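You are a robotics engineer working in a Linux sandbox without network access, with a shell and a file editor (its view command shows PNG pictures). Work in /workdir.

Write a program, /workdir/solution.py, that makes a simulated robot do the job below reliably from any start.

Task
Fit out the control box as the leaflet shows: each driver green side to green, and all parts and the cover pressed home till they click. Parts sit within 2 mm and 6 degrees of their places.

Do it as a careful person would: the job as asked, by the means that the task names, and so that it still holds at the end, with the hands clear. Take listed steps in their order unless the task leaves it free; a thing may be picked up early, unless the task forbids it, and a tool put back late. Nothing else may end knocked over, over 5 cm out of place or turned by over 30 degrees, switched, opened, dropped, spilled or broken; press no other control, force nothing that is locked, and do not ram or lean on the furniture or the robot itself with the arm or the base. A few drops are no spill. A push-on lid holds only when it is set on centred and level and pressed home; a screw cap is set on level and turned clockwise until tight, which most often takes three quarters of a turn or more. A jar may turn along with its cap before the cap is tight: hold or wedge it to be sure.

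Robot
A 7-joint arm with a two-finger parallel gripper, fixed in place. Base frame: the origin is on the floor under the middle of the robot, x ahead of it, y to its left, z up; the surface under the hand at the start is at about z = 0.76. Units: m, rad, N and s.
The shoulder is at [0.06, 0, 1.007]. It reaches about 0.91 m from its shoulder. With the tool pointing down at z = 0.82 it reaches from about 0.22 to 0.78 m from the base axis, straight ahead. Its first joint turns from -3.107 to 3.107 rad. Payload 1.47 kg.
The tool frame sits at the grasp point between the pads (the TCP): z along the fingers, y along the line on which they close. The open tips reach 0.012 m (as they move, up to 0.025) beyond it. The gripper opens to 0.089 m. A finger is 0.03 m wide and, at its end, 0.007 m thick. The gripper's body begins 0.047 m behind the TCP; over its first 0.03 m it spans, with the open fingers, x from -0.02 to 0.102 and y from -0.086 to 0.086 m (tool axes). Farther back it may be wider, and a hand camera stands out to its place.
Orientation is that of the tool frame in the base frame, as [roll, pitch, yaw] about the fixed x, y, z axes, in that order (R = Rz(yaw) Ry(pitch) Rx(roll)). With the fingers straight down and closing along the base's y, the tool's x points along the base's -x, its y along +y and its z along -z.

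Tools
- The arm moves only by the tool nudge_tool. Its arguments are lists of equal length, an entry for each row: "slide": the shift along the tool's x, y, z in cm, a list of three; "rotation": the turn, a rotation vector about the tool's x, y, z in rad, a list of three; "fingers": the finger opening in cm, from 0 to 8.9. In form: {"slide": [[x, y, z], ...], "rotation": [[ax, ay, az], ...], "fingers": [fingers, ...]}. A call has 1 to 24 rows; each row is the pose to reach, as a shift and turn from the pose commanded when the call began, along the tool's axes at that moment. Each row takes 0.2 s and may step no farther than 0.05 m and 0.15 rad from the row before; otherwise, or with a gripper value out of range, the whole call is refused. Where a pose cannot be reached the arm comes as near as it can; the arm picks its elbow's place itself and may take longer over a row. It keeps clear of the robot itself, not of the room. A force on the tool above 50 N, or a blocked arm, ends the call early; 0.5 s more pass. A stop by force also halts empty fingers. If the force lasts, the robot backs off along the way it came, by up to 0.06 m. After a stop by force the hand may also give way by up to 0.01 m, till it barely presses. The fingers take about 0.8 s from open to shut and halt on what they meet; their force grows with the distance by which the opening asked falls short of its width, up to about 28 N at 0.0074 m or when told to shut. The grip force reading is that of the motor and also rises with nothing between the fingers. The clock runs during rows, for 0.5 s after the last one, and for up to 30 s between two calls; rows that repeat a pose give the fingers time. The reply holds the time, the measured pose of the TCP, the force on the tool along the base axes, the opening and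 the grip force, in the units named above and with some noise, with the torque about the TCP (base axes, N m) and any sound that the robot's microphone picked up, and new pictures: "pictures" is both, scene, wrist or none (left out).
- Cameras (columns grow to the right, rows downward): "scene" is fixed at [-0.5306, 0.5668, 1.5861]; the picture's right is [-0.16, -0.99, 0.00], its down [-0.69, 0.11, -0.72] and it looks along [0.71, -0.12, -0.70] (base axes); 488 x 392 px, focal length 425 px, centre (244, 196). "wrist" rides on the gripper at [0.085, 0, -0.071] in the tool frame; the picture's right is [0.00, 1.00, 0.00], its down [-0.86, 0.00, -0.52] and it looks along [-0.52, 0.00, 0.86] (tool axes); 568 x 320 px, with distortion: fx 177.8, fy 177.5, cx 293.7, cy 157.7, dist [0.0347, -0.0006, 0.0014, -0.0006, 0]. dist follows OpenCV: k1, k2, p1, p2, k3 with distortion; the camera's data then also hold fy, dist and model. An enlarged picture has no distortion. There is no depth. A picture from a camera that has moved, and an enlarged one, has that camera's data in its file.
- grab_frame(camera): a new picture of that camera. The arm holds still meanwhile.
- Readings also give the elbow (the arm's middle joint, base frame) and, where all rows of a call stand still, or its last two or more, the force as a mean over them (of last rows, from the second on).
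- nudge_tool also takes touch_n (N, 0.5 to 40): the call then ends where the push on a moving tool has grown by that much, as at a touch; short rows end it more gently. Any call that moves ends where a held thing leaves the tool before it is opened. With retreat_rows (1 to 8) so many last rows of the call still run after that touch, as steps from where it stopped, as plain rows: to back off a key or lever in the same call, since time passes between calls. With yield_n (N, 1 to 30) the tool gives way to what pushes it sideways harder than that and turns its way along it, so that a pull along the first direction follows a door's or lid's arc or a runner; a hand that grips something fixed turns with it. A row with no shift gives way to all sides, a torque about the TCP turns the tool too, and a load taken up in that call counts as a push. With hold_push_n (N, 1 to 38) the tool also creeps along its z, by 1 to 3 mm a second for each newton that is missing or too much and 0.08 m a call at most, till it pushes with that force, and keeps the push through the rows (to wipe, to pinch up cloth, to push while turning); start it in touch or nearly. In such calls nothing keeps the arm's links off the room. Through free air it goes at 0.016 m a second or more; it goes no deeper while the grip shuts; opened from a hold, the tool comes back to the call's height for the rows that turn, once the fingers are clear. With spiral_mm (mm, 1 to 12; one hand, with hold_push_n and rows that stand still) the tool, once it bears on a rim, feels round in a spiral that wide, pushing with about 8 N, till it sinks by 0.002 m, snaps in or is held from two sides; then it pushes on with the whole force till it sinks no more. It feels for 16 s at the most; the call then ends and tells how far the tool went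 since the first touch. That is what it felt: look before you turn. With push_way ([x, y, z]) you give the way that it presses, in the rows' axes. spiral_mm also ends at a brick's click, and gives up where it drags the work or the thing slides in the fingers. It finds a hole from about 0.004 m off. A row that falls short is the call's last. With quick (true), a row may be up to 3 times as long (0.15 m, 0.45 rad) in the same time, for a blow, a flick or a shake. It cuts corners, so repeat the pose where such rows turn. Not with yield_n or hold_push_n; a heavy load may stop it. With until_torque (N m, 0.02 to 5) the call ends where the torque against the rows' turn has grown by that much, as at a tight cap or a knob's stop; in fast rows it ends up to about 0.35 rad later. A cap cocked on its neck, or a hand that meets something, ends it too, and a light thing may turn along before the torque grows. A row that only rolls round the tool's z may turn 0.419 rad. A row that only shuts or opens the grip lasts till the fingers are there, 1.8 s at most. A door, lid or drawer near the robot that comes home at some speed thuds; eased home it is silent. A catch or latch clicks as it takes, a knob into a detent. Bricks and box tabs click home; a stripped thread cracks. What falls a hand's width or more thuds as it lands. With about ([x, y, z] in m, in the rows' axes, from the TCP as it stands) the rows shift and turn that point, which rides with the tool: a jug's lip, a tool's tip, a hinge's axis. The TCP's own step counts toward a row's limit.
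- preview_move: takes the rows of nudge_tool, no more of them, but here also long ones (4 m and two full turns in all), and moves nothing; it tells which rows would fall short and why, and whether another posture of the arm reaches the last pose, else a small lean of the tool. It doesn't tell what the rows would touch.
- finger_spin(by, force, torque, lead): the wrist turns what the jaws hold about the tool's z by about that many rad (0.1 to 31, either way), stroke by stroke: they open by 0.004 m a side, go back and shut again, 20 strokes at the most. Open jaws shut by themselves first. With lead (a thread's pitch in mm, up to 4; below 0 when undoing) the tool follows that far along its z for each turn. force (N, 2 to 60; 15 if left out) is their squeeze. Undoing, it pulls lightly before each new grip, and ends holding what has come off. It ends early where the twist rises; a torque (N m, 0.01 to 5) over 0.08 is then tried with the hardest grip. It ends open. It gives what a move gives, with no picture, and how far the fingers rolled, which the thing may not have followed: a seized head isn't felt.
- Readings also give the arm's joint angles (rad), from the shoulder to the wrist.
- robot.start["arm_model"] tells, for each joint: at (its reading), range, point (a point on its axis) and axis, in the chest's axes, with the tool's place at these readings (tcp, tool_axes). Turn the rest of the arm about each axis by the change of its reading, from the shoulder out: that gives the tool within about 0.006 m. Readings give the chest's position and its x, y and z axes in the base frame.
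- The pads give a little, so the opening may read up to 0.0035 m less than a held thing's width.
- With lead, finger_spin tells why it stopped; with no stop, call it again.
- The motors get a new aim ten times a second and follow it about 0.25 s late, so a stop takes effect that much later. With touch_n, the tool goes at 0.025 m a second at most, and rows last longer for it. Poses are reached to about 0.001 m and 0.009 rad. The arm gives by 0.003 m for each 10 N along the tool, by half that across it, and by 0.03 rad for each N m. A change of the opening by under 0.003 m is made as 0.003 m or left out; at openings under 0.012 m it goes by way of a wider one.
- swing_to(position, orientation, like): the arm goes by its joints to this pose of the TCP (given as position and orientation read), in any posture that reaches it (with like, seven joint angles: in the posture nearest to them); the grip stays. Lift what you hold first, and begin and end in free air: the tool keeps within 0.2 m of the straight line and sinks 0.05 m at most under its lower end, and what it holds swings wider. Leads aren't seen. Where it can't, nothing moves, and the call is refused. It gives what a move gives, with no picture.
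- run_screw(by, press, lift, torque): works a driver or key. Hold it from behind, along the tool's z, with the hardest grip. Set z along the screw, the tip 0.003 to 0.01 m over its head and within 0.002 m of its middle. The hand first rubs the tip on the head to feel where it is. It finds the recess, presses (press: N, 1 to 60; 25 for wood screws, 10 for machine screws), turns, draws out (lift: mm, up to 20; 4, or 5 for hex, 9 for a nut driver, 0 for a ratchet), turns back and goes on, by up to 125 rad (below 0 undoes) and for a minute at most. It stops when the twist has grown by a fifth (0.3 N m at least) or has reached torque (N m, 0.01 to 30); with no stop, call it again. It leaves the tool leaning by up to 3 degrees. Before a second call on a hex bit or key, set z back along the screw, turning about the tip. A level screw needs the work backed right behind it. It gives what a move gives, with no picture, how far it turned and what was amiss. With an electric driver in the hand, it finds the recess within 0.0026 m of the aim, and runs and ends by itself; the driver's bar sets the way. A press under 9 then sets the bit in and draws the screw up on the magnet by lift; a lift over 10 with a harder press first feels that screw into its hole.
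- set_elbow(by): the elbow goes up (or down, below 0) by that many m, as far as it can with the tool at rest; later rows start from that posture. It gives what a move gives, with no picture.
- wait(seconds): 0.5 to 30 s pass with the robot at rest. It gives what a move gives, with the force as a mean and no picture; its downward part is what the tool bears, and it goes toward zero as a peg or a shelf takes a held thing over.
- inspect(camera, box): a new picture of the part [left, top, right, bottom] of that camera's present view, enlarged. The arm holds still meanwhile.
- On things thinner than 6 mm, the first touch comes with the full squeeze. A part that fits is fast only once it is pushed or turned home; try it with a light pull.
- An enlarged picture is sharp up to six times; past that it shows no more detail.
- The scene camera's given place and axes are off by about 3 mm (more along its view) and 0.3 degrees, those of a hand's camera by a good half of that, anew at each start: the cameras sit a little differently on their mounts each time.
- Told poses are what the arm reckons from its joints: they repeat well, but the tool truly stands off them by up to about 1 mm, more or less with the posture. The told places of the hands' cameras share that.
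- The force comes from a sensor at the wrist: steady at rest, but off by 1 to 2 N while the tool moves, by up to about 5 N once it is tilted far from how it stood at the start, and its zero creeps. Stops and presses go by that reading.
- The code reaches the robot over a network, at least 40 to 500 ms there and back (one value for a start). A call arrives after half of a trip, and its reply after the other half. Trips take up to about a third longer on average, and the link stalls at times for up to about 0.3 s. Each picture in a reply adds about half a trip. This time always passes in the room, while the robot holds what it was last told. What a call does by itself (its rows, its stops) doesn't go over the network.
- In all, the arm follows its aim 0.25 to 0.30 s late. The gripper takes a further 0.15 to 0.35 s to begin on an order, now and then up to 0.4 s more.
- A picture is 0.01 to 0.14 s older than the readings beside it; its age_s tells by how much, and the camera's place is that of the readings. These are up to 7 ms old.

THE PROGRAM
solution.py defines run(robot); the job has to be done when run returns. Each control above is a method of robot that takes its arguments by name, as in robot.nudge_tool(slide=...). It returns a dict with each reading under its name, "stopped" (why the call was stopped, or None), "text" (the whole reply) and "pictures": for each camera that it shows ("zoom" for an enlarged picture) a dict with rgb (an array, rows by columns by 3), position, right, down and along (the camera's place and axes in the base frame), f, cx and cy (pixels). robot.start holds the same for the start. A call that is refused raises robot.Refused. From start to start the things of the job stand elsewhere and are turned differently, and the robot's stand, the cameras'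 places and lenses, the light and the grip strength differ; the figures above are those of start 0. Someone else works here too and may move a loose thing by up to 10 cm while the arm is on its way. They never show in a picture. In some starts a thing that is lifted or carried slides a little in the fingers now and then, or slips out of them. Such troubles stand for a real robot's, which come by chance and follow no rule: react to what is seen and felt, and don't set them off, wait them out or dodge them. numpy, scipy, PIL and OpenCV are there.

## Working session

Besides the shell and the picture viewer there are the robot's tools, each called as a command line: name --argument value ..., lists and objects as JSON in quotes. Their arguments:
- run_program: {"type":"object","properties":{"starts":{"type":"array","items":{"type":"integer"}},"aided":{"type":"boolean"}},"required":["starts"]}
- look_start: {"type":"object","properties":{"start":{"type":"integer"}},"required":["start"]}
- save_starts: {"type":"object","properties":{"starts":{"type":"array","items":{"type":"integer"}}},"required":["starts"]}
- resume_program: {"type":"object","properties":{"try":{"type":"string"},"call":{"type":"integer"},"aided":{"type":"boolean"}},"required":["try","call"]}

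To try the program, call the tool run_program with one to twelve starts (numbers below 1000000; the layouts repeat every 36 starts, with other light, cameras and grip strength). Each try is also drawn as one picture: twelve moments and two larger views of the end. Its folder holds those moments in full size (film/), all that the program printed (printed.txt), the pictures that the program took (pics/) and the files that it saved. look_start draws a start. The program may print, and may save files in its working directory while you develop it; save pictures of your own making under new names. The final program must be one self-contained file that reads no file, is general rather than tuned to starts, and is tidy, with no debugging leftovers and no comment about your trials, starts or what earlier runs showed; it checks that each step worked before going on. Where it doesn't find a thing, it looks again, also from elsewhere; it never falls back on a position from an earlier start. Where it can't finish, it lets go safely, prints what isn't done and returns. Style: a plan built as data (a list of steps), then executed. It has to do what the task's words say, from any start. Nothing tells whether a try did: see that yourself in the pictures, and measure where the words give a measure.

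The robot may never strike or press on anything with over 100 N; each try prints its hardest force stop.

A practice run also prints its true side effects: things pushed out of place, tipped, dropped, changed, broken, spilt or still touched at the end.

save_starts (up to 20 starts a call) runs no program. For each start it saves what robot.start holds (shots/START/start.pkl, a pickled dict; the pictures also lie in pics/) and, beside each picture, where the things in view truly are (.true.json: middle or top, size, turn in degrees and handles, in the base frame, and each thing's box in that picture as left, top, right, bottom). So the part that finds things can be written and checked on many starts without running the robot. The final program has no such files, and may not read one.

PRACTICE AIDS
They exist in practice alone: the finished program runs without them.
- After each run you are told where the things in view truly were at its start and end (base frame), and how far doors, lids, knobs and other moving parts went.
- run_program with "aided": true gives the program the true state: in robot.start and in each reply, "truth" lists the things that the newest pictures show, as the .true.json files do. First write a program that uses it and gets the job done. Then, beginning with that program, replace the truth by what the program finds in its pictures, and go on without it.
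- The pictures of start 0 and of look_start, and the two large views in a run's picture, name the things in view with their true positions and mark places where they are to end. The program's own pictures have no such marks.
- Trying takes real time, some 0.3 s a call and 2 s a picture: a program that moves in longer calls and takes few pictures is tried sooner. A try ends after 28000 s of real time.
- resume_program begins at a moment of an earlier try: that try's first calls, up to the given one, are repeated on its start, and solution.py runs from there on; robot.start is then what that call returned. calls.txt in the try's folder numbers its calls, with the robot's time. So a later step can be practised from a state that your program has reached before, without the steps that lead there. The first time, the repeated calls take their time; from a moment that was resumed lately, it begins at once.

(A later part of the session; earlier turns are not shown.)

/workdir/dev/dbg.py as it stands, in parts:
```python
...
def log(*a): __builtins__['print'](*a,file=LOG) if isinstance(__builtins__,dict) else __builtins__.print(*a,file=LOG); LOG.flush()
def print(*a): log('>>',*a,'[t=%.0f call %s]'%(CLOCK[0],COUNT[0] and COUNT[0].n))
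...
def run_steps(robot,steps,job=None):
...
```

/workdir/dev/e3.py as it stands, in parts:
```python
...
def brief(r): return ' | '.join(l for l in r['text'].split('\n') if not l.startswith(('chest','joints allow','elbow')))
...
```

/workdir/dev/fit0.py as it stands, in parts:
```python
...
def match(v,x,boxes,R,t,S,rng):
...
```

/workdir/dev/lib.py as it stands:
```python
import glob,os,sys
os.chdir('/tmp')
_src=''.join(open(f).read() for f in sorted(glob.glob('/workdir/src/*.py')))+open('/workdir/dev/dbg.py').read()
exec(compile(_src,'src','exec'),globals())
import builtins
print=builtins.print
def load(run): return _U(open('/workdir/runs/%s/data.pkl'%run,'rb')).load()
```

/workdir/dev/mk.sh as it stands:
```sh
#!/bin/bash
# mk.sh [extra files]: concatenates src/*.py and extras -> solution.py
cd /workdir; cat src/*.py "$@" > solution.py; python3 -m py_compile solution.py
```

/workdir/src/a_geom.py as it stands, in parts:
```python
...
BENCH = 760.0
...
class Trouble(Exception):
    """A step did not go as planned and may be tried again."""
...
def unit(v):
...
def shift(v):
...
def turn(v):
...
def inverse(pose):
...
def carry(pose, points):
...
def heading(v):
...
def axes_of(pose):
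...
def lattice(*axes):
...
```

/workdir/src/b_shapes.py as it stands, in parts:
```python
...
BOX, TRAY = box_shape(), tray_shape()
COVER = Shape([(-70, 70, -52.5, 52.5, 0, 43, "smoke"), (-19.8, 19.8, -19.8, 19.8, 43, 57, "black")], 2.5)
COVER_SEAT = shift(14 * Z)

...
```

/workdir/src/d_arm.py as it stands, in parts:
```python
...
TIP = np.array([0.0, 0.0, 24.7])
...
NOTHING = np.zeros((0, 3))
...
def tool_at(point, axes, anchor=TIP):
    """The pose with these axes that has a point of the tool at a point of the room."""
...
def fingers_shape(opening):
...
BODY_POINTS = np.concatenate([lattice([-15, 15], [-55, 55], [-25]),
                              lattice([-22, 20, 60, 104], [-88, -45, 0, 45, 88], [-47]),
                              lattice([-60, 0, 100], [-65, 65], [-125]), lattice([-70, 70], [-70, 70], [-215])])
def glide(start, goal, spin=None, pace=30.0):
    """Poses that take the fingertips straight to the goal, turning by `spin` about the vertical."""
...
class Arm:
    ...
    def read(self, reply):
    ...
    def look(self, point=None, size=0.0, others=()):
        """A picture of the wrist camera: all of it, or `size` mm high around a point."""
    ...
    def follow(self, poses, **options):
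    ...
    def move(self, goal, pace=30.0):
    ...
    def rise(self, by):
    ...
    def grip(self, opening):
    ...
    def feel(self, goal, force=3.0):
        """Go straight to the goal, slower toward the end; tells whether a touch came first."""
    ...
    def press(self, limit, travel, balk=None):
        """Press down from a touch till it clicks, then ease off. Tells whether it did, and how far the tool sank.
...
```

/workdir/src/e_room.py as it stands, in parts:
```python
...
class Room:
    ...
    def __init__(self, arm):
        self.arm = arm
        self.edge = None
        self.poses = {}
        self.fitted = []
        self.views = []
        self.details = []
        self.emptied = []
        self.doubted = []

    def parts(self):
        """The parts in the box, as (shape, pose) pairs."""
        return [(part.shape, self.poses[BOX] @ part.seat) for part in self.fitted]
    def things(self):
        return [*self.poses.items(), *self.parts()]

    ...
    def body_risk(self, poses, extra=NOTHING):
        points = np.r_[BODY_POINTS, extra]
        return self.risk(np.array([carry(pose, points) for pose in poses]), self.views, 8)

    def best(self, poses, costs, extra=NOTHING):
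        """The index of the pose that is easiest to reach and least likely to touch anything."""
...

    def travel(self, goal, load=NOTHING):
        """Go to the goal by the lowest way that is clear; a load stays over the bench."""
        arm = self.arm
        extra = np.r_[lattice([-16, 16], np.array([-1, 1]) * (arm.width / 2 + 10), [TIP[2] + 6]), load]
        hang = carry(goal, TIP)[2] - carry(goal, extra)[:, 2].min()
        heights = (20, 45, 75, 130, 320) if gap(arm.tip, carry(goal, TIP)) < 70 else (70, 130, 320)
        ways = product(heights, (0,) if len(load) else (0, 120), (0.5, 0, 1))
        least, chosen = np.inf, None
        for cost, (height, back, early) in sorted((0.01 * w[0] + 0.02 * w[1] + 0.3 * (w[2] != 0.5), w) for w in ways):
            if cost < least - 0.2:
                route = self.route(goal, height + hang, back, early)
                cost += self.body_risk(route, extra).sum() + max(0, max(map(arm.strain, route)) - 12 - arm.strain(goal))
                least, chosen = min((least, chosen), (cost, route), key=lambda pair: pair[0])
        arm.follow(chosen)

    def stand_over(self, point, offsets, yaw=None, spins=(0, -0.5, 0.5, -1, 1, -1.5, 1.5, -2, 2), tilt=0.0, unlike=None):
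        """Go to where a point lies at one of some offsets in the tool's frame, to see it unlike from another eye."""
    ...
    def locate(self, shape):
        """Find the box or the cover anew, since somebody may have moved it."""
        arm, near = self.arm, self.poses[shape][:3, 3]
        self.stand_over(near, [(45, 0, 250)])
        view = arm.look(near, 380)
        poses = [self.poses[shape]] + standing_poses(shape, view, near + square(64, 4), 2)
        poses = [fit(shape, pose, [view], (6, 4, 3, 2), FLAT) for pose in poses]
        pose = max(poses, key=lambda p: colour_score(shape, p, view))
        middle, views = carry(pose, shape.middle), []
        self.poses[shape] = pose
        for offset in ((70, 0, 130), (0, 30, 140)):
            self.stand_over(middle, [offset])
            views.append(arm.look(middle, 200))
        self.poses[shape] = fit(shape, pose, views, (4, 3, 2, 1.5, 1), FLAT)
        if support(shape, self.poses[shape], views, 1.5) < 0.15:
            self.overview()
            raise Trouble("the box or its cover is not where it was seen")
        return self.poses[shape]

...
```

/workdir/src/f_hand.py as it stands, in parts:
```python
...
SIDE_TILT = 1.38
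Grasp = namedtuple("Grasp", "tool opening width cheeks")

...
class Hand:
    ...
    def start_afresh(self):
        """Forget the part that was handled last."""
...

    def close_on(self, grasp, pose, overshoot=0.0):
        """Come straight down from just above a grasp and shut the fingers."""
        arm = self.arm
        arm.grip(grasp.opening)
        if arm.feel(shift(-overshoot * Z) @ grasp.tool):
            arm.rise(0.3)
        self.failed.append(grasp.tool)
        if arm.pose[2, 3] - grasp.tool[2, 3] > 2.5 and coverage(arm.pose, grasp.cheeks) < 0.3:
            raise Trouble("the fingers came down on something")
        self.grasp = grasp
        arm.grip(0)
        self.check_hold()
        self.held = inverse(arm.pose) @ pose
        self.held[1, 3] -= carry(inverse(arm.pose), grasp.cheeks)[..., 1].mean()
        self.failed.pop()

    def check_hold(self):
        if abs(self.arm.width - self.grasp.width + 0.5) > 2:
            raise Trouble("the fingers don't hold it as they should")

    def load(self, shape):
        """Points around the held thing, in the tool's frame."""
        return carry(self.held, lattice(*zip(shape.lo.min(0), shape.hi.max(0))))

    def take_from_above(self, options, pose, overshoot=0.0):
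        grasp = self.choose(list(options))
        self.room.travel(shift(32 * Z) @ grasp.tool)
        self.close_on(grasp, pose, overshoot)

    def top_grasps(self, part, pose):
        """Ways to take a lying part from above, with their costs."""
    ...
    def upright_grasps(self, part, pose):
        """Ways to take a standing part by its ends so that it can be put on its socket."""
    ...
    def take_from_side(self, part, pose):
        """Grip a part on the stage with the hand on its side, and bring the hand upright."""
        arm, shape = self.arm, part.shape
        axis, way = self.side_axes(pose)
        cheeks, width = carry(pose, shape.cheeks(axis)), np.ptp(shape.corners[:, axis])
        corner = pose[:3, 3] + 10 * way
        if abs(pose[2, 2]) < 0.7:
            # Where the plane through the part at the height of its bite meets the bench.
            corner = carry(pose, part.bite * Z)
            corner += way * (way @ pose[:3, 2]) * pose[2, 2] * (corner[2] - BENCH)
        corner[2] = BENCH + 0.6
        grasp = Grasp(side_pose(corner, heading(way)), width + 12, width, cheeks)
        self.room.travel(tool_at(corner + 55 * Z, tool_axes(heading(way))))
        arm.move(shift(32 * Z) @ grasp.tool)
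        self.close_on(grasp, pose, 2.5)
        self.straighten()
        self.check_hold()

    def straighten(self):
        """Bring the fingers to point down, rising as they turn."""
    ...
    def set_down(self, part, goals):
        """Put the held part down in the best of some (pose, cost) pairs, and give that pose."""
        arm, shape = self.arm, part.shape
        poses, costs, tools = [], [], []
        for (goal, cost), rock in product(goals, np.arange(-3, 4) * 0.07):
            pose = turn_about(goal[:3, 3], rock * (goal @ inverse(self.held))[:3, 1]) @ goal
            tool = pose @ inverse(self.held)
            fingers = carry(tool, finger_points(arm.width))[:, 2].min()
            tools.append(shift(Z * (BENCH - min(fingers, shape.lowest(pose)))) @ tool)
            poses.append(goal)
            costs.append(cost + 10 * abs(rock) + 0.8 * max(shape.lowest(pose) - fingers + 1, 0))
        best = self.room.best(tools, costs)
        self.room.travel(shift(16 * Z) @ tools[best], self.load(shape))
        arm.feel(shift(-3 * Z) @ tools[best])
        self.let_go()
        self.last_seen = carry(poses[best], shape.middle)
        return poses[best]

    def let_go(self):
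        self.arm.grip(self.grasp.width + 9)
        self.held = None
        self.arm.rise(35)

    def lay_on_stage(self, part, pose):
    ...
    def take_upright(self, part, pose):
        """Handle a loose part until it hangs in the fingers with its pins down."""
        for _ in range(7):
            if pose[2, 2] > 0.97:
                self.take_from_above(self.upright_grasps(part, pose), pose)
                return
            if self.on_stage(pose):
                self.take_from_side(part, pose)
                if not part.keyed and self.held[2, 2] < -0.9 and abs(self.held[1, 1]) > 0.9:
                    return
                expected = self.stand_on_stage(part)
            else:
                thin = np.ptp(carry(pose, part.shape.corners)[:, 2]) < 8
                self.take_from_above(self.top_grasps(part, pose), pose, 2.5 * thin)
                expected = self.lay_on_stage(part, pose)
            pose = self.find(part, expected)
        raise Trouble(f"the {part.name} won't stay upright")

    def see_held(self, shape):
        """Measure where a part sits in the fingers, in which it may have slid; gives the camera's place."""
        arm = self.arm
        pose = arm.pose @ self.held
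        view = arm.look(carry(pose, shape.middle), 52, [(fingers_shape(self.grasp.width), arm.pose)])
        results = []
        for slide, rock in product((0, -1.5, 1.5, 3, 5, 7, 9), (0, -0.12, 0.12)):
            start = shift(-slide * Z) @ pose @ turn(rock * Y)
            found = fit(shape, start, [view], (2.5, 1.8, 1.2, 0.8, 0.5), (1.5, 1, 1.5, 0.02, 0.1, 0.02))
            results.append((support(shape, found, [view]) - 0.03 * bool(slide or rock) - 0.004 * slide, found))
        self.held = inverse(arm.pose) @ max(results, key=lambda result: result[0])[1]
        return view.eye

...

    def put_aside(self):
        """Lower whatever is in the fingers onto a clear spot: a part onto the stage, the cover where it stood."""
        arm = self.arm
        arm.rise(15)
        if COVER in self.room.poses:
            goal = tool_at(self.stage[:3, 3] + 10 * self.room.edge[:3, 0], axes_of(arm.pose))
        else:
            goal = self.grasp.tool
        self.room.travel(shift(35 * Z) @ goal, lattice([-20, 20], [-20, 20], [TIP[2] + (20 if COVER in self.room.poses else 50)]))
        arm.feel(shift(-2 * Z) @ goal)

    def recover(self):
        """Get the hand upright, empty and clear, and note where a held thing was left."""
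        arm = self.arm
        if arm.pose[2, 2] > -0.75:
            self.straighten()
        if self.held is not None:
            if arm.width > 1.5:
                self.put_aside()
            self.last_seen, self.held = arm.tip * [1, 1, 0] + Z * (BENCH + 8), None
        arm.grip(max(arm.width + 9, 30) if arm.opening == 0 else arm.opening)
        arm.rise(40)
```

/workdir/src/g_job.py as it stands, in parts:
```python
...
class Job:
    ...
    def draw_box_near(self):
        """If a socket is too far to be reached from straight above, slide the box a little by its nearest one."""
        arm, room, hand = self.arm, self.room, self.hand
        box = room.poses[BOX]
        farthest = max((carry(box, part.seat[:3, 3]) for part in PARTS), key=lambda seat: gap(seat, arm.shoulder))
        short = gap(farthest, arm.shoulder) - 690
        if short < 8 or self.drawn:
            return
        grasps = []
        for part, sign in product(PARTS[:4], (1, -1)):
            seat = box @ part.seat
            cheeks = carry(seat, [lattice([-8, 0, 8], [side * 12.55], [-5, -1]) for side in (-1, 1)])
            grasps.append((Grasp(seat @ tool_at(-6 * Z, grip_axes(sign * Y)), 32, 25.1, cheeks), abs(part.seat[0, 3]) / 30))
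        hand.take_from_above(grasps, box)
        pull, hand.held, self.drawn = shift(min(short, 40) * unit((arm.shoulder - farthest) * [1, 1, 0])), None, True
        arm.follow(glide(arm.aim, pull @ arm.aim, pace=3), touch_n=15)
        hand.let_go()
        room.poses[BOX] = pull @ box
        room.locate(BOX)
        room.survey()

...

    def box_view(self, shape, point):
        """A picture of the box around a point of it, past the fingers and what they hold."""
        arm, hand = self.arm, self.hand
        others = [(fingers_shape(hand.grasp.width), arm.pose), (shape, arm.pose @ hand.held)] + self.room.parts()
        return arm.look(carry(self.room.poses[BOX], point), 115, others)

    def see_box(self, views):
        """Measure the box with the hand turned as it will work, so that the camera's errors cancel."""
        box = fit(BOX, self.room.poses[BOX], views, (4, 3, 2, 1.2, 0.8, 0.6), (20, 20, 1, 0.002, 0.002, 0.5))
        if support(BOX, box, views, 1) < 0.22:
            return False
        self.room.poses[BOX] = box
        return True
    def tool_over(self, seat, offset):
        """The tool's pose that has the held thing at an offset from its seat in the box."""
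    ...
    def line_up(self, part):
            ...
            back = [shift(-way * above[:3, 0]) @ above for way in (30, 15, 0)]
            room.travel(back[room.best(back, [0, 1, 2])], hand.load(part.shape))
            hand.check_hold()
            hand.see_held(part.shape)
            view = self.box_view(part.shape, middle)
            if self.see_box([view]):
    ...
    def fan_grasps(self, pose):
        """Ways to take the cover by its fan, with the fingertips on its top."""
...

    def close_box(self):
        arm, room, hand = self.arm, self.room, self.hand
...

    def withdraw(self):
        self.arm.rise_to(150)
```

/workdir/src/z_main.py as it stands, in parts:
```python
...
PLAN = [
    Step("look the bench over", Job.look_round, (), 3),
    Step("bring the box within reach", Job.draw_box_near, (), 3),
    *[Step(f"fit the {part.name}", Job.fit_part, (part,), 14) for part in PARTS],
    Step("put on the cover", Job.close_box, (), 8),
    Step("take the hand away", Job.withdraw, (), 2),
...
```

View /tmp/m.png

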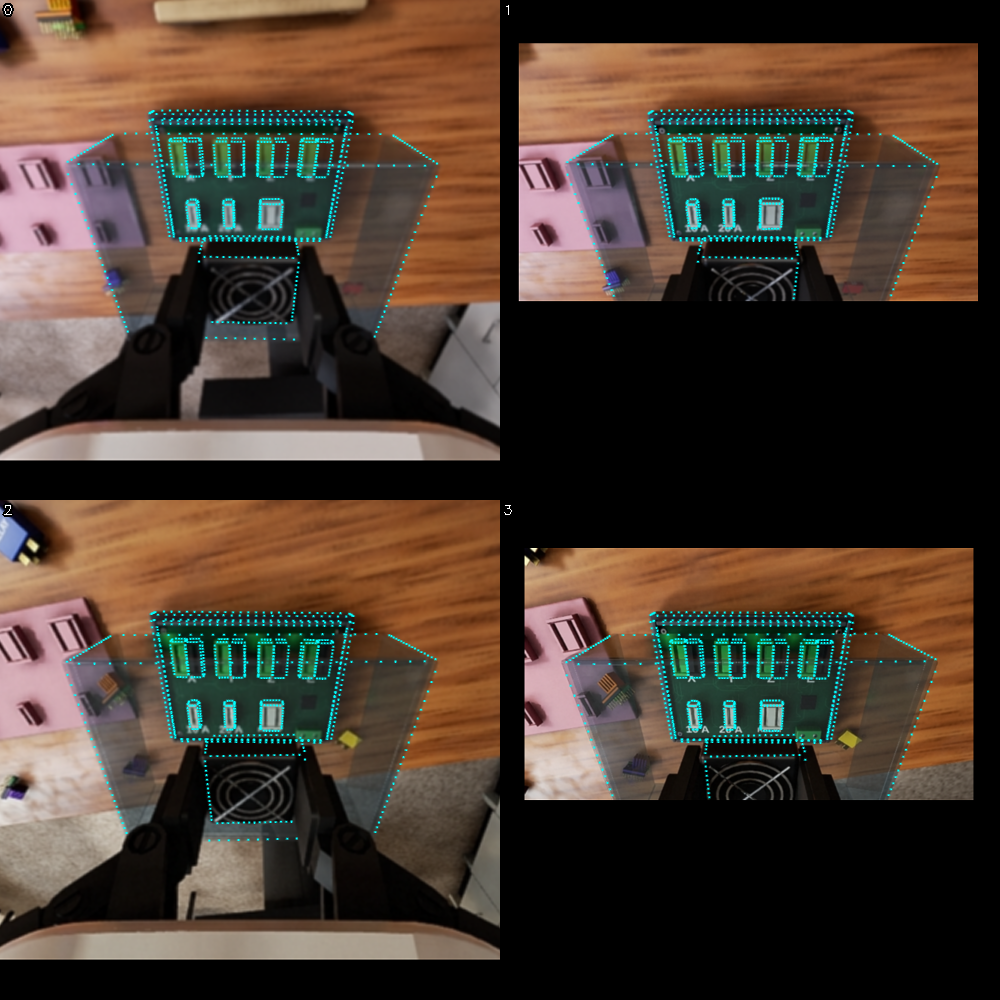

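```bash
cd /workdir; cp -r src old/src_ctx4a; python3 - <<'E'
import re
def sub(f,a,b,n=1):
    s=open(f).read(); assert s.count(a)>=1,(f,a); 
    if n==1: assert s.count(a)==1,(f,a,s.count(a))
    open(f,'w').write(s.replace(a,b))
sub('src/b_shapes.py','COVER_SEAT = shift(14 * Z)','COVER_SEAT = shift(16 * Z)')
f='src/e_room.py'
sub(f,'''        self.doubted = []

''','''        self.doubted = []
        self.carried, self.load = None, NOTHING

''')
sub(f,'return [*self.poses.items(), *self.parts()]','return [thing for thing in self.poses.items() if thing[0] is not self.carried] + self.parts()')
sub(f,'points = np.r_[BODY_POINTS, extra]','points = np.r_[BODY_POINTS, self.load, extra]')
sub(f,'def travel(self, goal, load=NOTHING):','def travel(self, goal):')
sub(f,'''        extra = np.r_[lattice([-16, 16], np.array([-1, 1]) * (arm.width / 2 + 10), [TIP[2] + 6]), load]
        hang = carry(goal, TIP)[2] - carry(goal, extra)[:, 2].min()''','''        extra = lattice([-16, 16], np.array([-1, 1]) * (arm.width / 2 + 10), [TIP[2] + 6])
        hang = carry(goal, TIP)[2] - carry(goal, np.r_[extra, self.load])[:, 2].min()''')
sub(f,'(0,) if len(load) else (0, 120)','(0,) if self.carried else (0, 120)')
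f='src/f_hand.py'
sub(f,'Grasp = namedtuple("Grasp", "tool opening width cheeks")','Grasp = namedtuple("Grasp", "tool opening width cheeks")')
sub(f,'def close_on(self, grasp, pose, overshoot=0.0):','def close_on(self, grasp, shape, pose, overshoot=0.0):')
sub(f,'''        self.held = inverse(arm.pose) @ pose
        self.held[1, 3] -= carry(inverse(arm.pose), grasp.cheeks)[..., 1].mean()
        self.failed.pop()
''','''        self.held = inverse(arm.pose) @ pose
        self.held[1, 3] -= carry(inverse(arm.pose), grasp.cheeks)[..., 1].mean()
        spans = [np.linspace(lo, hi, 2 + int((hi - lo) / 35)) for lo, hi in zip(shape.lo.min(0), shape.hi.max(0))]
        self.room.carried, self.room.load = shape, carry(self.held, lattice(*spans))
        self.failed.pop()
''')
sub(f,'''    def load(self, shape):
        """Points around the held thing, in the tool's frame."""
        return carry(self.held, lattice(*zip(shape.lo.min(0), shape.hi.max(0))))

    def take_from_above(self, options, pose, overshoot=0.0):''','''    def take_from_above(self, options, shape, pose, overshoot=0.0):''')
sub(f,'self.close_on(grasp, pose, overshoot)','self.close_on(grasp, shape, pose, overshoot)')
sub(f,'self.close_on(grasp, pose, 2.5)','self.close_on(grasp, shape, pose, 2.5)')
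sub(f,'@ tools[best], self.load(shape))','@ tools[best])')
sub(f,'''        self.arm.grip(self.grasp.width + 9)
        self.held = None
        self.arm.rise(35)
''','''        """Open the fingers, note where the thing now is, and rise clear of it."""
        arm, room = self.arm, self.room
        arm.grip(self.grasp.width + 9)
        pose = arm.pose @ self.held
        self.last_seen = carry(pose, room.carried.middle)
        if room.carried in room.poses:
            room.poses[room.carried] = pose
        room.carried, room.load = None, NOTHING
        arm.rise(35)
''')
sub(f,'''        self.last_seen = carry(poses[best], shape.middle)
''','')
sub(f,'self.upright_grasps(part, pose), pose)','self.upright_grasps(part, pose), part.shape, pose)')
sub(f,'self.top_grasps(part, pose), pose, 2.5','self.top_grasps(part, pose), part.shape, pose, 2.5')
s=open(f).read(); s=s[:s.index('    def put_aside(self):')]+'''    def put_aside(self):
        """Lower what is in the fingers onto a clear spot: a part onto the stage, the cover where it stood."""
        arm, room = self.arm, self.room
        goal = tool_at(self.stage[:3, 3] + 10 * room.edge[:3, 0], axes_of(arm.pose))
        if room.carried in room.poses:
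            goal = room.poses[room.carried] @ inverse(self.held)
        arm.rise(15)
        room.travel(shift(35 * Z) @ goal)
        arm.feel(shift(-2 * Z) @ goal)

    def recover(self):
        """Get the hand upright, empty and clear."""
        arm, room = self.arm, self.room
        if arm.pose[2, 2] > -0.75:
            self.straighten()
        if room.carried and arm.width > 1.5:
            self.put_aside()
        if room.carried:
            self.let_go()
            self.last_seen[2] = BENCH + 8
        else:
            arm.grip(max(arm.width + 9, 30) if arm.opening == 0 else arm.opening)
            arm.rise(40)
'''
open(f,'w').write(s)
f='src/g_job.py'
sub(f,'''        hand.take_from_above(grasps, box)
        pull, hand.held, self.drawn = shift(min(short, 40) * unit((arm.shoulder - farthest) * [1, 1, 0])), None, True
        arm.follow(glide(arm.aim, pull @ arm.aim, pace=3), touch_n=15)
        hand.let_go()
        room.poses[BOX] = pull @ box
        room.locate(BOX)
''','''        hand.take_from_above(grasps, BOX, box)
        pull, self.drawn = shift(min(short, 40) * unit((arm.shoulder - farthest) * [1, 1, 0])), True
        try:
            arm.follow(glide(arm.aim, pull @ arm.aim, pace=3), touch_n=15)
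        finally:
            hand.let_go()
        hand.start_afresh()
        room.locate(BOX)
''')
sub(f,', [0, 1, 2])], hand.load(part.shape))',', [0, 1, 2])])')
sub(f,'def see_box(self, views):','def see_box(self, views, least=0.22):')
sub(f,'views, 1) < 0.22:','views, 1) < least:')
s=open(f).read(); a=s.index('    def close_box(self):'); b=s.index('    def withdraw')
s=s[:a]+'''    def line_up_cover(self):
        """Bring the held cover over the box, which shows through it; gives its seat, turned as suits the hand."""
        arm, room, hand = self.arm, self.room, self.hand
        for _ in range(3):
            seats = [COVER_SEAT @ turn(flip * Z) for flip in (0, np.pi)]
            seat = seats[room.best([self.tool_over(s, 50 * Z) for s in seats], [0, 0])]
            room.travel(self.tool_over(seat, 50 * Z))
            hand.check_hold()
            hand.see_held(COVER)
            if self.see_box([self.box_view(BOX.middle, 170)], 0.1):
                return seat
            room.locate(BOX)
        raise Trouble("the box is not where it was seen")

    def close_box(self):
        arm, room, hand = self.arm, self.room, self.hand
        pose = room.locate(COVER)
        hand.take_from_above(self.fan_grasps(pose), COVER, pose, 2)
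        seat = self.line_up_cover()
        for aside in (0 * X, X, -X, Y, -Y):
            arm.move(self.tool_over(seat, 1.5 * aside + 10 * Z), pace=8)
            hand.check_hold()
            hand.see_held(COVER)
            arm.move(self.tool_over(seat, 1.5 * aside + 8 * Z))
            if not arm.feel(self.tool_over(seat, 1.5 * aside - 6 * Z)):
                raise Trouble("the cover missed the box")
            if arm.press(46, 8)[0]:
                hand.let_go()
                return
        raise Trouble("the cover won't click")

'''+s[b:]
open(f,'w').write(s)
sub(f,'''    def box_view(self, shape, point):
        """A picture of the box around a point of it, past the fingers and what they hold."""
        arm, hand = self.arm, self.hand
        others = [(fingers_shape(hand.grasp.width), arm.pose), (shape, arm.pose @ hand.held)] + self.room.parts()
        return arm.look(carry(self.room.poses[BOX], point), 115, others)
''','''    def box_view(self, point, size=115):
        """A picture of the box around a point of it, past the fingers and the part that they hold."""
        arm, room, hand = self.arm, self.room, self.hand
        others = [(fingers_shape(hand.grasp.width), arm.pose)] + room.parts()
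        if room.carried is not COVER:
            others.append((room.carried, arm.pose @ hand.held))
        return arm.look(carry(room.poses[BOX], point), size, others)
''')
sub(f,'self.box_view(part.shape, middle)','self.box_view(middle)',2)
f='src/f_hand.py'
sub(f,'view = arm.look(carry(pose, shape.middle), 52, [','view = arm.look(carry(pose, shape.middle), 22 + 1.6 * shape.radius, [')
f='src/e_room.py'
sub(f,'''        arm, near = self.arm, self.poses[shape][:3, 3]
        self.stand_over(near, [(45, 0, 250)])
        view = arm.look(near, 380)
        poses = [self.poses[shape]] + standing''','''        arm, near = self.arm, self.poses[shape][:3, 3] * [1, 1, 0] + Z * BENCH
        aside = np.array([60, 0, 30]) * (self.carried is COVER)
        self.stand_over(near, [aside + (45, 0, 250)])
        view = arm.look(near, 380)
        poses = [shift(near) @ turn(heading(self.poses[shape][:3, 0]) * Z)] + standing''')
sub(f,'self.stand_over(middle, [offset])','self.stand_over(middle, [aside + offset])')
E
cat > dev/full.py <<'E'
def run(robot): run_steps(robot,range(len(PLAN)))
E
bash dev/mk.sh dev/dbg.py dev/full.py
```

```text
(no output)
```

run_program --starts '[1,3]' --aided true

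```text
start 1: the program ran to its end; ended at 1216 s after 599 calls; force stops 1, the hardest at 50 N; side effects: none; picture: runs/021_start1/film.png
truly, at the start (base frame, m): control box middle [0.605, 0.101, 0.774], turned -93.0 degrees; motor driver middle [0.691, 0.312, 0.767], turned -78.0 degrees; motor driver middle [0.495, 0.101, 0.767], turned 134.0 degrees; motor driver middle [0.505, 0.243, 0.767], turned 16.0 degrees; extruder driver middle [0.719, 0.209, 0.767], turned -1.0 degrees; ten-amp fuse middle [0.474, 0.002, 0.762], turned 174.0 degrees; twenty-amp fuse middle [0.496, 0.046, 0.762], turned 161.0 degrees; bed relay middle [0.716, 0.266, 0.768], turned 14.0 degrees; fan cover middle [0.577, -0.121, 0.789], turned 59.0 degrees
truly, at the end (base frame, m): control box middle [0.61, 0.107, 0.774], turned -96.0 degrees; motor driver middle [0.636, 0.12, 0.793], turned -96.0 degrees; motor driver middle [0.634, 0.09, 0.792], turned -95.0 degrees; motor driver middle [0.639, 0.149, 0.793], turned -96.0 degrees; extruder driver middle [0.631, 0.06, 0.793], turned -95.0 degrees; ten-amp fuse middle [0.593, 0.154, 0.791], turned -96.0 degrees; bed relay middle [0.588, 0.093, 0.797], turned 85.0 degrees; fan cover middle [0.61, 0.107, 0.806], turned 84.0 degrees; flux brush middle [0.715, 0.09, 0.769], turned -90.0 degrees; test cradle clamp middle [0.8, 0.057, 0.847], turned to 105.0 degrees (shut 0.0, open 105.0); lithium cell middle [0.748, 0.169, 0.769], turned -85.0 degrees; antistatic holder middle [0.592, 0.29, 0.766], turned -90.0 degrees; lithium cell middle [0.811, 0.159, 0.769], turned -85.0 degrees; test cradle middle [0.805, -0.01, 0.776], turned -90.0 degrees; driver board middle [0.755, 0.29, 0.764], turned -82.0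 degrees; black test lead middle [0.862, 0.051, 0.775]
truly, parts that move: test cradle clamp turns from 0 (shut) to 105 (open) degrees: 105 at the start, 105 to 105 on the way, 105 at the end; soldering station power switch turns from -12 (shut) to 12 (open) degrees: -12 at the start, -12 to -12 on the way, -12 at the end; soldering station heat dial turns from 0 (shut) to 180 (open) degrees: 0 at the start, 0 to 0 on the way, 0 at the end; heat gun trigger slides from 0 (shut) to 8 (open) mm: -0 at the start, -0 to -0 on the way, -0 at the end

start 3: the program ran to its end; ended at 984 s after 544 calls; force stops 0; side effects: none; picture: runs/021_start3/film.png
truly, at the start (base frame, m): control box middle [0.672, 0.05, 0.774], turned 178.0 degrees; motor driver middle [0.557, 0.244, 0.767], turned -48.0 degrees; motor driver middle [0.691, 0.317, 0.771], turned 35.0 degrees; motor driver middle [0.736, 0.246, 0.767], turned -122.0 degrees; extruder driver middle [0.771, -0.071, 0.767], turned 107.0 degrees; ten-amp fuse middle [0.688, 0.28, 0.767], turned 48.0 degrees; twenty-amp fuse middle [0.52, -0.004, 0.762], turned 128.0 degrees; bed relay middle [0.558, 0.099, 0.768], turned -37.0 degrees; fan cover middle [0.613, -0.121, 0.789], turned -163.0 degrees; antistatic holder middle [0.643, 0.236, 0.766], turned -86.0 degrees; flux brush middle [0.765, 0.04, 0.769], turned -90.0 degrees; lithium cell middle [0.798, 0.119, 0.769], turned -85.0 degrees; test cradle clamp middle [0.85, 0.007, 0.847], turned to 105.0 degrees (shut 0.0, open 105.0); driver board middle [0.805, 0.24, 0.764], turned -82.0 degrees
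truly, at the end (base frame, m): control box middle [0.671, 0.05, 0.774], turned 178.0 degrees; motor driver middle [0.715, 0.024, 0.793], turned 178.0 degrees; motor driver middle [0.656, 0.026, 0.792], turned 178.0 degrees; motor driver middle [0.686, 0.025, 0.793], turned 178.0 degrees; extruder driver middle [0.625, 0.027, 0.792], turned 178.0 degrees; ten-amp fuse middle [0.717, 0.07, 0.791], turned 178.0 degrees; twenty-amp fuse middle [0.689, 0.071, 0.79], turned 178.0 degrees; bed relay middle [0.656, 0.072, 0.797], turned -2.0 degrees; fan cover middle [0.671, 0.05, 0.806], turned 178.0 degrees; flux brush middle [0.765, 0.04, 0.769], turned -90.0 degrees; test cradle clamp middle [0.85, 0.007, 0.847], turned to 105.0 degrees (shut 0.0, open 105.0); lithium cell middle [0.798, 0.119, 0.769], turned -85.0 degrees; antistatic holder middle [0.643, 0.236, 0.766], turned -86.0 degrees; lithium cell middle [0.861, 0.109, 0.769], turned -85.0 degrees; test cradle middle [0.855, -0.06, 0.776], turned -90.0 degrees; driver board middle [0.805, 0.24, 0.764], turned -82.0 degrees
truly, parts that move: test cradle clamp turns from 0 (shut) to 105 (open) degrees: 105 at the start, 105 to 105 on the way, 105 at the end; soldering station heat dial turns from 0 (shut) to 180 (open) degrees: 0 at the start, 0 to 0 on the way, 0 at the end; heat gun trigger slides from 0 (shut) to 8 (open) mm: -0 at the start, -0 to -0 on the way, -0 at the end
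```

```bash
cd /workdir; cat runs/021_start1/log.txt | cut -c1-170
```

```text
>> look the bench over [t=0 call 0]
   survey
stage [ 502. -400.  760.] head 0.30 edge [440.   0. 760.] cover [ 578. -123.  760.] box [606. 101. 760.] mount [-1.1  1.3 -2.5]
>> bring the box within reach [t=38 call 23]
>> fit the X driver [t=38 call 23]
== ck 69684_23
  examine [508. 242. 768.] 0.49 [500. 241. 768.] tilt 102 head 16 err 0.8,0 pic 0
   grasp tip [503. 242. 761.] z [ 0.  0. -1.] open 30/20 cov 0.89 strain 0.0 risk 0.0 0.0
   gripped w 20.4 held [-2.9 -0.  18.1]
  examine [ 497. -402.  767.] 0.55 [ 502. -401.  769.] tilt 102 head -162 err 0.9,0 pic 1
   gripped w 20.4 held [-5.6 -0.  26. ]
  examine [ 512. -400.  772.] 0.46 [ 512. -401.  765.] tilt 0 head 18 err 0.9,0 pic 2
   grasp tip [ 512. -401.  766.] z [-0.  0. -1.] open 30/20 cov 0.74 strain 0.1 risk 0.0 0.0
   gripped w 20.4 held [-0.3 -0.  25.9]
   held 0.43 d [ 0.3 -0.4 -0.2] [-0.   0.4  0. ] pic 3
   box True 0.48 d [-0.1 -0.3  0.3] [-0.   0.  -0.1]
   box True 0.41 d [ 0.  -0.1 -0.5] [-0.  0. -0.]
   held 0.30 d [ 0. -0.  0.] [-0.   0.1  0. ] pic 4
   held 0.28 d [ 0.   0.1 -0.1] [ 0.1 -0.6  0.1] pic 5
   rim d [0.5 0.1 0.5]
     STOP stopped in row 3: the force on the tool passed its limit at 50 N (the  ['heard: snap'] tip [633. 145. 788.] F [ 1.2  0.6 -0.3] w 20.400000000000002
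   press None z0 794.5 0.4@4 1.1@5 1.5@9 1.7@11 2.0@14 2.2@16 2.6@20 2.7@24 3.0@26 side 2
>>   stopped in row 3: the force on the tool passed its limit at 50 N (the readings are from after the stop) [t=184 call 92]
     STOP None ['heard: pop'] tip [ 547. -236.  839.] F [0.2 0.3 0. ] w 20.400000000000002
   put_aside
== ck 69684_98
  examine [ 512. -400.  768.] 0.30 [ 512. -400.  766.] tilt 0 head -93 err 0.9,0 pic 6
   grasp tip [ 512. -400.  766.] z [ 0. -0. -1.] open 30/20 cov 0.74 strain 0.1 risk 0.0 0.0
   gripped w 20.4 held [ 0.1  0.  25.7]
   held 0.43 d [-0.2 -0.4 -0.1] [0.1 0.3 0.1] pic 7
   box True 0.27 d [-2.5  4.6  0.1] [-0.  0. -2.]
   box True 0.23 d [-1.9 -0.   0.2] [-0.   0.  -0.1]
   held 0.33 d [-0.2 -0.  -0.2] [-0.2  0.2  0. ] pic 8
   held 0.28 d [ 0.  -0.  -0.2] [-0.2 -0.4  0.2] pic 9
   rim d [ 0.5 -0.   0.5]
   press (False, np.float64(0.2)) z0 793.9 -0.0@4 0.0@6 0.0@11 0.0@13 -0.0@17 0.1@18 0.2@21 side 1
   held 0.30 d [-0.4  0.  -0.1] [-0.5  0.2  0. ] pic 10
   held 0.28 d [ 0.   0.  -0.2] [-0.1 -1.1  0.1] pic 11
   rim d [0.3 0.  0.3]
   press (False, np.float64(-0.0)) z0 793.7 -0.0@2 -0.0@7 -0.0@11 -0.0@13 -0.0@17 -0.0@19 -0.0@23 side 2
   held 0.30 d [-0.4 -0.1 -0.4] [-0.2  0.2  0. ] pic 12
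   held 0.28 d [ 0.2  0.  -0.4] [-0.  -2.9  0. ] pic 13
   rim d [ 0.4 -0.  -0.1]
   press (False, np.float64(-0.0)) z0 793.8 0.0@3 -0.0@7 -0.0@11 -0.1@13 -0.1@16 -0.0@19 -0.0@23 side 2
   held 0.30 d [-0.2 -0.  -0.3] [-0.1 -0.7  0. ] pic 14
   held 0.26 d [-0.1  0.  -0.2] [-0.  -0.1  0.1] pic 15
   rim d [-0.3 -0.  -0.4]
   press (True, np.float64(5.7)) z0 794.3 0.3@4 0.9@6 1.2@9 1.7@11 1.8@13 1.8@18 2.3@19 2.5@22 6.0@20 side 2
   sits True share 0.85 sup 0.24 [0. 2. 0.] pic 16
>> fit the Y driver [t=339 call 183]
== ck 69684_183
  examine [690. 308. 768.] 0.41 [689. 317. 768.] tilt 102 head -79 err 1.2,-0 pic 17
   grasp tip [689. 319. 768.] z [-0.16  0.27 -0.95] open 30/20 cov 0.50 strain 2.4 risk 0.0 1.3
   gripped w 20.8 held [ 2.3  0.  25.2]
  examine [ 497. -402.  767.] 0.46 [ 502. -399.  769.] tilt 102 head -164 err 0.6,0 pic 18
   gripped w 20.4 held [-5.7  0.  25.7]
  examine [ 512. -400.  772.] 0.45 [ 512. -401.  765.] tilt 0 head 17 err 0.7,0 pic 19
   grasp tip [ 512. -401.  766.] z [-0. -0. -1.] open 30/20 cov 0.74 strain 0.1 risk 0.0 0.0
   gripped w 20.4 held [ 0.5  0.  25.5]
   held 0.43 d [-0.  -0.4 -0.2] [-0.  -0.1  0.3] pic 20
   box True 0.39 d [-2.1  0.1 -0. ] [-0.   0.  -0.1]
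   box True 0.37 d [-0.  -0.1 -0. ] [-0.   0.  -0.1]
   held 0.21 d [ 0.3  0.  -0.3] [ 0.1 -2.5 -0.1] pic 21
   held 0.26 d [ 0.1 -0.  -0. ] [ 0.  -0.8 -0. ] pic 22
   rim d [ 1.  -0.   0.4]
   press (True, np.float64(5.8)) z0 795.1 1.2@2 2.2@5 2.6@7 3.4@10 4.0@11 4.5@13 7.0@14 side 3
   sits True share 0.87 sup 0.33 [1. 0. 0.] pic 23
>> fit the Z driver [t=492 call 254]
== ck 69684_254
  examine [494. 102. 768.] 0.48 [499.  97. 769.] tilt 102 head 135 err 0.7,0 pic 24
   grasp tip [498.  98. 761.] z [ 0.  0. -1.] open 30/20 cov 0.94 strain 0.1 risk 0.0 0.0
   gripped w 20.4 held [ 1.8 -0.  17.3]
  examine [ 497. -402.  768.] 0.48 [ 502. -400.  768.] tilt 102 head -163 err 0.9,0 pic 25
   gripped w 20.4 held [-5.5  0.  26.3]
  examine [ 511. -400.  772.] 0.47 [ 511. -401.  765.] tilt 0 head 18 err 1.3,0 pic 26
   grasp tip [ 511. -401.  766.] z [-0.  0. -1.] open 30/20 cov 0.74 strain 0.4 risk 0.0 0.0
   gripped w 20.4 held [ 0.4  0.  26. ]
   held 0.48 d [0.4 0.3 0.3] [-0.1  1.7  0. ] pic 27
   box True 0.48 d [-1.   0.7  0.1] [-0.  -0.   0.2]
   box True 0.47 d [-0.1  0.1  0.3] [-0.  0. -0.]
   held 0.39 d [ 0.1  0.1 -0.1] [ 0.1 -0.2  0.2] pic 28
   held 0.38 d [ 0.1 -0.1 -0.1] [-0.   0.1 -0.1] pic 29
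   rim d [-0.5  0.   0.6]
   press (True, np.float64(5.5)) z0 793.5 0.5@4 0.6@6 0.9@9 1.6@11 1.8@14 2.9@15 6.0@14 side 3
   sits True share 0.86 sup 0.27 [-1. -0. -1.] pic 30
>> fit the extruder driver [t=648 call 324]
== ck 69684_324
  examine [720. 206. 768.] 0.48 [713. 209. 768.] tilt 102 head -1 err 0.6,0 pic 31
   grasp tip [712. 209. 761.] z [ 0.  0. -1.] open 30/20 cov 0.92 strain 0.0 risk 0.0 0.5
   gripped w 20.4 held [ 1.8  0.  18. ]
  examine [ 497. -402.  767.] 0.55 [ 502. -400.  768.] tilt 102 head -162 err 0.3,0 pic 32
   gripped w 20.4 held [-6.1 -0.  25.5]
  examine [ 512. -400.  772.] 0.54 [ 513. -401.  765.] tilt 0 head 18 err 0.7,0 pic 33
   grasp tip [ 513. -401.  766.] z [-0.  0. -1.] open 30/20 cov 0.74 strain 0.4 risk 0.0 0.0
   gripped w 20.4 held [ 0.1  0.  25.8]
   held 0.51 d [-0.1  0.3  0. ] [-0.1  0.9 -0.2] pic 34
   box True 0.48 d [ 0.2 -0.1  0. ] [-0. -0. -0.]
   box True 0.47 d [-0.   0.   0.2] [-0. -0.  0.]
   held 0.43 d [-0.  -0.1 -0. ] [-0.2  0.3 -0. ] pic 35
   held 0.39 d [ 0. -0. -0.] [-0.   0.3  0. ] pic 36
   rim d [-0.8 -0.1  0.9]
   press (True, np.float64(4.5)) z0 792.9 0.4@3 0.7@4 1.2@8 1.5@12 4.9@9 side 3
   sits True share 0.85 sup 0.26 [-1. -1. -0.] pic 37
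>> fit the 10 A fuse [t=803 call 394]
== ck 69684_394
  examine [478.   2. 768.] 0.52 [471.   2. 762.] tilt 91 head -6 err 0.6,4 pic 38
   grasp tip [477.   1. 762.] z [-0.   -0.04 -1.  ] open 29/19 cov 0.54 strain 0.0 risk 0.0 0.0
   gripped w 19.2 held [-5.9 -0.  23.6]
  examine [ 499. -401.  763.] 0.72 [ 502. -400.  762.] tilt 86 head -164 err 0.4,-1 pic 39
   gripped w 19.2 held [-11.8   0.   29.9]
   held 0.38 d [-0.1  0.  -0.5] [-0.3 -0.2  0.2] pic 40
   box True 0.36 d [ 1.2 -0.1 -0.5] [ 0.   0.  -0.1]
   box True 0.31 d [-0.  -0.1 -0. ] [ 0.   0.  -0.1]
   held 0.45 d [-0.   0.  -0.2] [-0.2  0.4  0.2] pic 41
   held 0.41 d [ 0.1  0.  -0.1] [-0.2  0.1  0.1] pic 42
   rim d [-0.7  0.1  0.5]
   press (True, np.float64(6.0)) z0 798.0 1.2@1 2.3@5 2.6@7 3.4@10 4.6@11 7.2@10 side 3
   sits True share 0.72 sup 0.18 [0. 0. 0.] pic 43
>> fit the 20 A fuse [t=914 call 450]
== ck 69684_450
  examine [500.  44. 768.] 0.67 [494.  47. 762.] tilt 86 head -19 err 0.8,-1 pic 44
   grasp tip [499.  45. 761.] z [ 0.  0. -1.] open 29/19 cov 0.78 strain 0.0 risk 0.0 0.0
   gripped w 19.2 held [-6.8  0.  23. ]
  examine [ 499. -401.  763.] 0.73 [ 503. -400.  762.] tilt 86 head -162 err 0.4,-1 pic 45
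   gripped w 19.2 held [-11.5  -0.   29.8]
   held 0.46 d [-0.1 -0.1 -0.2] [0.3 0.6 0.2] pic 46
   box True 0.34 d [-0.3  0.3  0. ] [ 0. -0.  0.]
   box True 0.30 d [ 0.  -0.1 -0. ] [ 0. -0. -0.]
   held 0.45 d [ 0.  -0.  -0.1] [ 0.1 -1.5  0.1] pic 47
   held 0.45 d [-0.1  0.1  0. ] [ 0.  -0.1  0. ] pic 48
   rim d [0.6 0.  0.6]
   press (True, np.float64(7.1)) z0 797.8 0.9@2 1.9@4 2.3@6 2.7@11 2.8@13 2.8@16 4.0@19 5.1@20 8.0@18 side 3
   sits True share 0.89 sup 0.22 [-0.  0. -1.] pic 49
>> fit the bed relay [t=1030 call 509]
== ck 69684_509
  examine [714. 264. 768.] 0.53 [726. 269. 767.] tilt 90 head -166 err 0.6,-0 pic 50
   grasp tip [713. 265. 764.] z [ 0.14  0.04 -0.99] open 32/22 cov 0.73 strain 3.2 risk 0.7 0.0
   gripped w 22.3 held [-12.8  -0.   22.8]
  examine [ 493. -403.  768.] 0.56 [ 502. -401.  767.] tilt 90 head -163 err 0.8,0 pic 51
   gripped w 22.3 held [-5.9  0.  33.1]
   held 0.53 d [ 0.7  0.5 -0.9] [-0.1 -0.1  0. ] pic 52
   box True 0.42 d [-0.5  0.5 -0.1] [ 0. -0. -0.]
   box True 0.42 d [ 0.1 -0.  -0.1] [ 0. -0.  0.]
   held 0.46 d [ 0.3  0.1 -0.3] [ 0.2  0.5 -0.1] pic 53
   held 0.50 d [ 0.6 -0.2 -0.3] [ 0. -0. -0.] pic 54
   rim d [-1.5 -0.2  1.3]
   press (True, np.float64(6.0)) z0 800.4 0.5@4 1.0@5 1.6@11 1.9@12 3.1@14 3.3@17 4.0@20 6.5@19 side 6
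   sits True share 0.95 sup 0.47 [-1. -1.  0.] pic 55
>> put on the cover [t=1163 call 571]
== ck 69684_571
  located [ 577. -122.  760.] tilt 0 head -121 ([0.577, -0.121, 0.789], 59.0) sup 0.44 pic 56
   grasp tip [ 577. -122.  803.] z [ 0. -0. -1.] open 54/40 cov 1.00 strain 0.0 risk 108.0 0.0
   gripped w 40.0 held [-1.2 -0.  68. ]
   held 0.23 d [ 0.5  0.4 -0.1] [ 0.5 -1.   0.2] pic 57
   box True 0.13 d [ 0.6 -1.6  0.1] [ 0.  -0.  -0.1]
   held 0.33 d [-0.1 -0.   0.2] [0.  0.2 0. ] pic 58
   press (True, np.float64(5.0)) z0 826.0 1.5@-0 4.5@-1 4.8@2 5.4@5 5.7@8 5.9@12 6.5@13 side 3
>> take the hand away [t=1214 call 598]
== ck 69684_598
>> END cpu 89 [t=1216 call 599]
```

View /workdir/runs/021_start1/film.png

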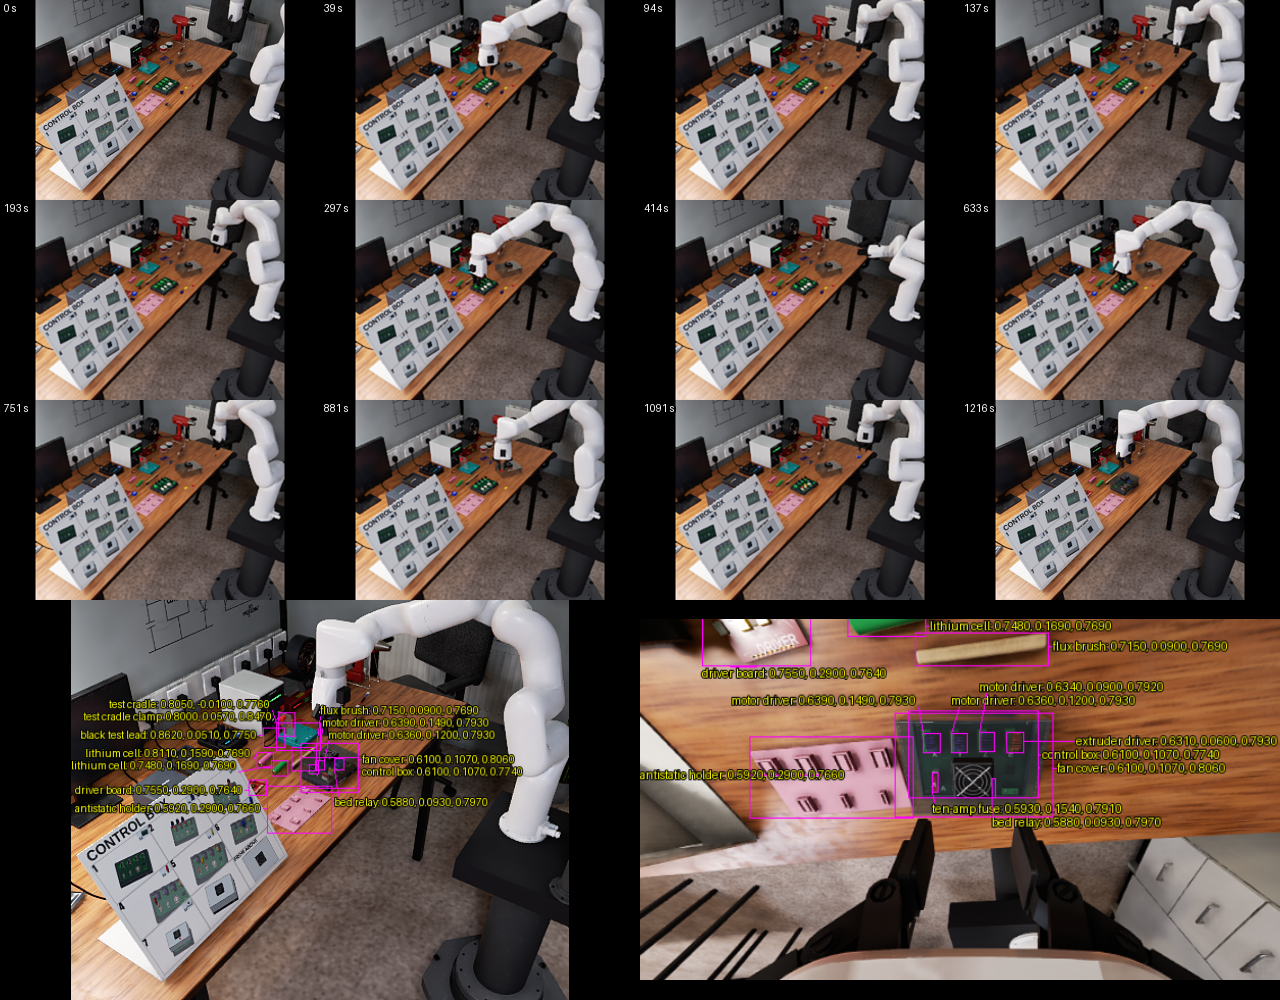

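```bash
cd /workdir; cat > dev/brief.sh <<'E'
#!/bin/bash
# brief.sh run...: only the unusual lines of logs
for r in "$@"; do for d in /workdir/runs/${r}*; do echo "#### $(basename $d)"; python3 - $d/log.txt <<'P'
import sys,re
L=open(sys.argv[1]).read().split('\n'); out=[]
for l in L:
    s=l.strip()
    if s.startswith('>> fit') or s.startswith('>> put'): out.append(re.sub(r'>> (fit the )?','',s)); continue
    keep=any(k in s for k in('STOP','WRONG','GAVE','END','put_aside','False','stage','None')) or s.startswith('>>  ')
    m=re.match(r'examine \[.*?\] (-?[\d.]+)',s)
    if m and float(m.group(1))<0.36: keep=True
    m=re.search(r'risk ([\d.]+) ([\d.]+)',s)
    if m and (108>float(m.group(1))>4 or float(m.group(2))>2): keep=True
    m=re.match(r'held ([\d.]+) d \[(.*?)\] \[(.*?)\]',s)
    if m and (float(m.group(1))<0.2 or max(abs(float(x)) for x in m.group(2).split())>1.5 or max(abs(float(x)) for x in m.group(3).split())>4): keep=True
    m=re.match(r'sits True share ([\d.]+)',s)
    if m and float(m.group(1))<0.65: keep=True
    if keep: out.append('    '+s[:170])
print('\n'.join(out))
P
done; done
E
chmod +x dev/brief.sh; dev/brief.sh 021_start3; grep press runs/021_start3/log.txt
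```

```text
#### 021_start3
    stage [ 554. -420.  760.] head 0.30 edge [492.   0. 760.] cover [ 613. -122.  760.] box [671.  50. 760.] mount [ 0.4 -0.7  2.2]
X driver [t=33 call 23]
Y driver [t=164 call 93]
Z driver [t=307 call 167]
    examine [560. 106. 768.] 0.08 [558.  94. 770.] tilt 94 head 54 err 146.7,92 pic 14
    examine [555. 121. 768.] 0.07 [556. 111. 775.] tilt 97 head -37 err 151.2,95 pic 15
    examine [557. 101. 768.] 0.04 [568.  96. 770.] tilt 81 head 152 err 145.1,79 pic 16
    examine [558. 222. 768.] 0.00   pic 16
    examine [690. 316. 768.] 0.35 [696. 313. 769.] tilt 84 head 146 err 1.1,0 pic 17
extruder driver [t=495 call 271]
    grasp tip [771. -74. 761.] z [ 0.  0. -1.] open 30/20 cov 0.92 strain 2.3 risk 0.3 5.0
    held 0.15 d [ 0. -0. -0.] [-0.  0.  0.] pic 29
10 A fuse [t=630 call 341]
    grasp tip [691. 284. 768.] z [ 0.1   0.11 -0.99] open 24/19 cov 0.46 strain 0.6 risk 7.0 0.0
20 A fuse [t=736 call 400]
bed relay [t=835 call 456]
put on the cover [t=940 call 516]
    held 0.17 d [ 1.3  0.1 -0.6] [ 0.  -1.6  0.6] pic 50
    held 0.17 d [-0.6  0.2  0.1] [ 0.   0.5 -0.4] pic 51
    >> END cpu 91 [t=984 call 544]
   press (True, np.float64(5.3)) z0 794.9 1.8@3 2.6@4 3.0@6 3.7@9 3.8@11 5.0@11 7.1@13 side 2
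   press (True, np.float64(5.5)) z0 793.8 0.5@5 0.6@7 1.0@9 1.4@11 2.1@13 2.3@16 3.5@17 6.0@16 side 2
   press (True, np.float64(5.5)) z0 794.1 0.9@4 1.2@7 1.4@10 1.7@12 2.0@14 3.4@15 6.4@14 side 6
   press (True, np.float64(6.3)) z0 794.1 0.5@4 0.9@7 1.2@9 2.5@10 3.0@13 3.6@15 6.8@14 side 2
   press (True, np.float64(6.7)) z0 797.6 0.7@3 2.0@5 2.3@7 2.6@9 3.6@11 3.6@14 3.7@16 7.4@14 side 2
   press (True, np.float64(4.8)) z0 795.5 -0.0@4 0.9@6 2.1@7 2.8@10 4.8@10 side 2
   press (True, np.float64(7.2)) z0 800.0 -0.1@3 0.8@6 1.3@9 1.6@12 1.8@15 1.9@17 3.2@20 3.3@23 3.7@25 4.0@27 7.1@27 side 3
   press (True, np.float64(5.5)) z0 826.2 1.3@2 4.7@0 5.5@4 5.6@6 5.6@10 5.8@12 6.8@14 side 5
```

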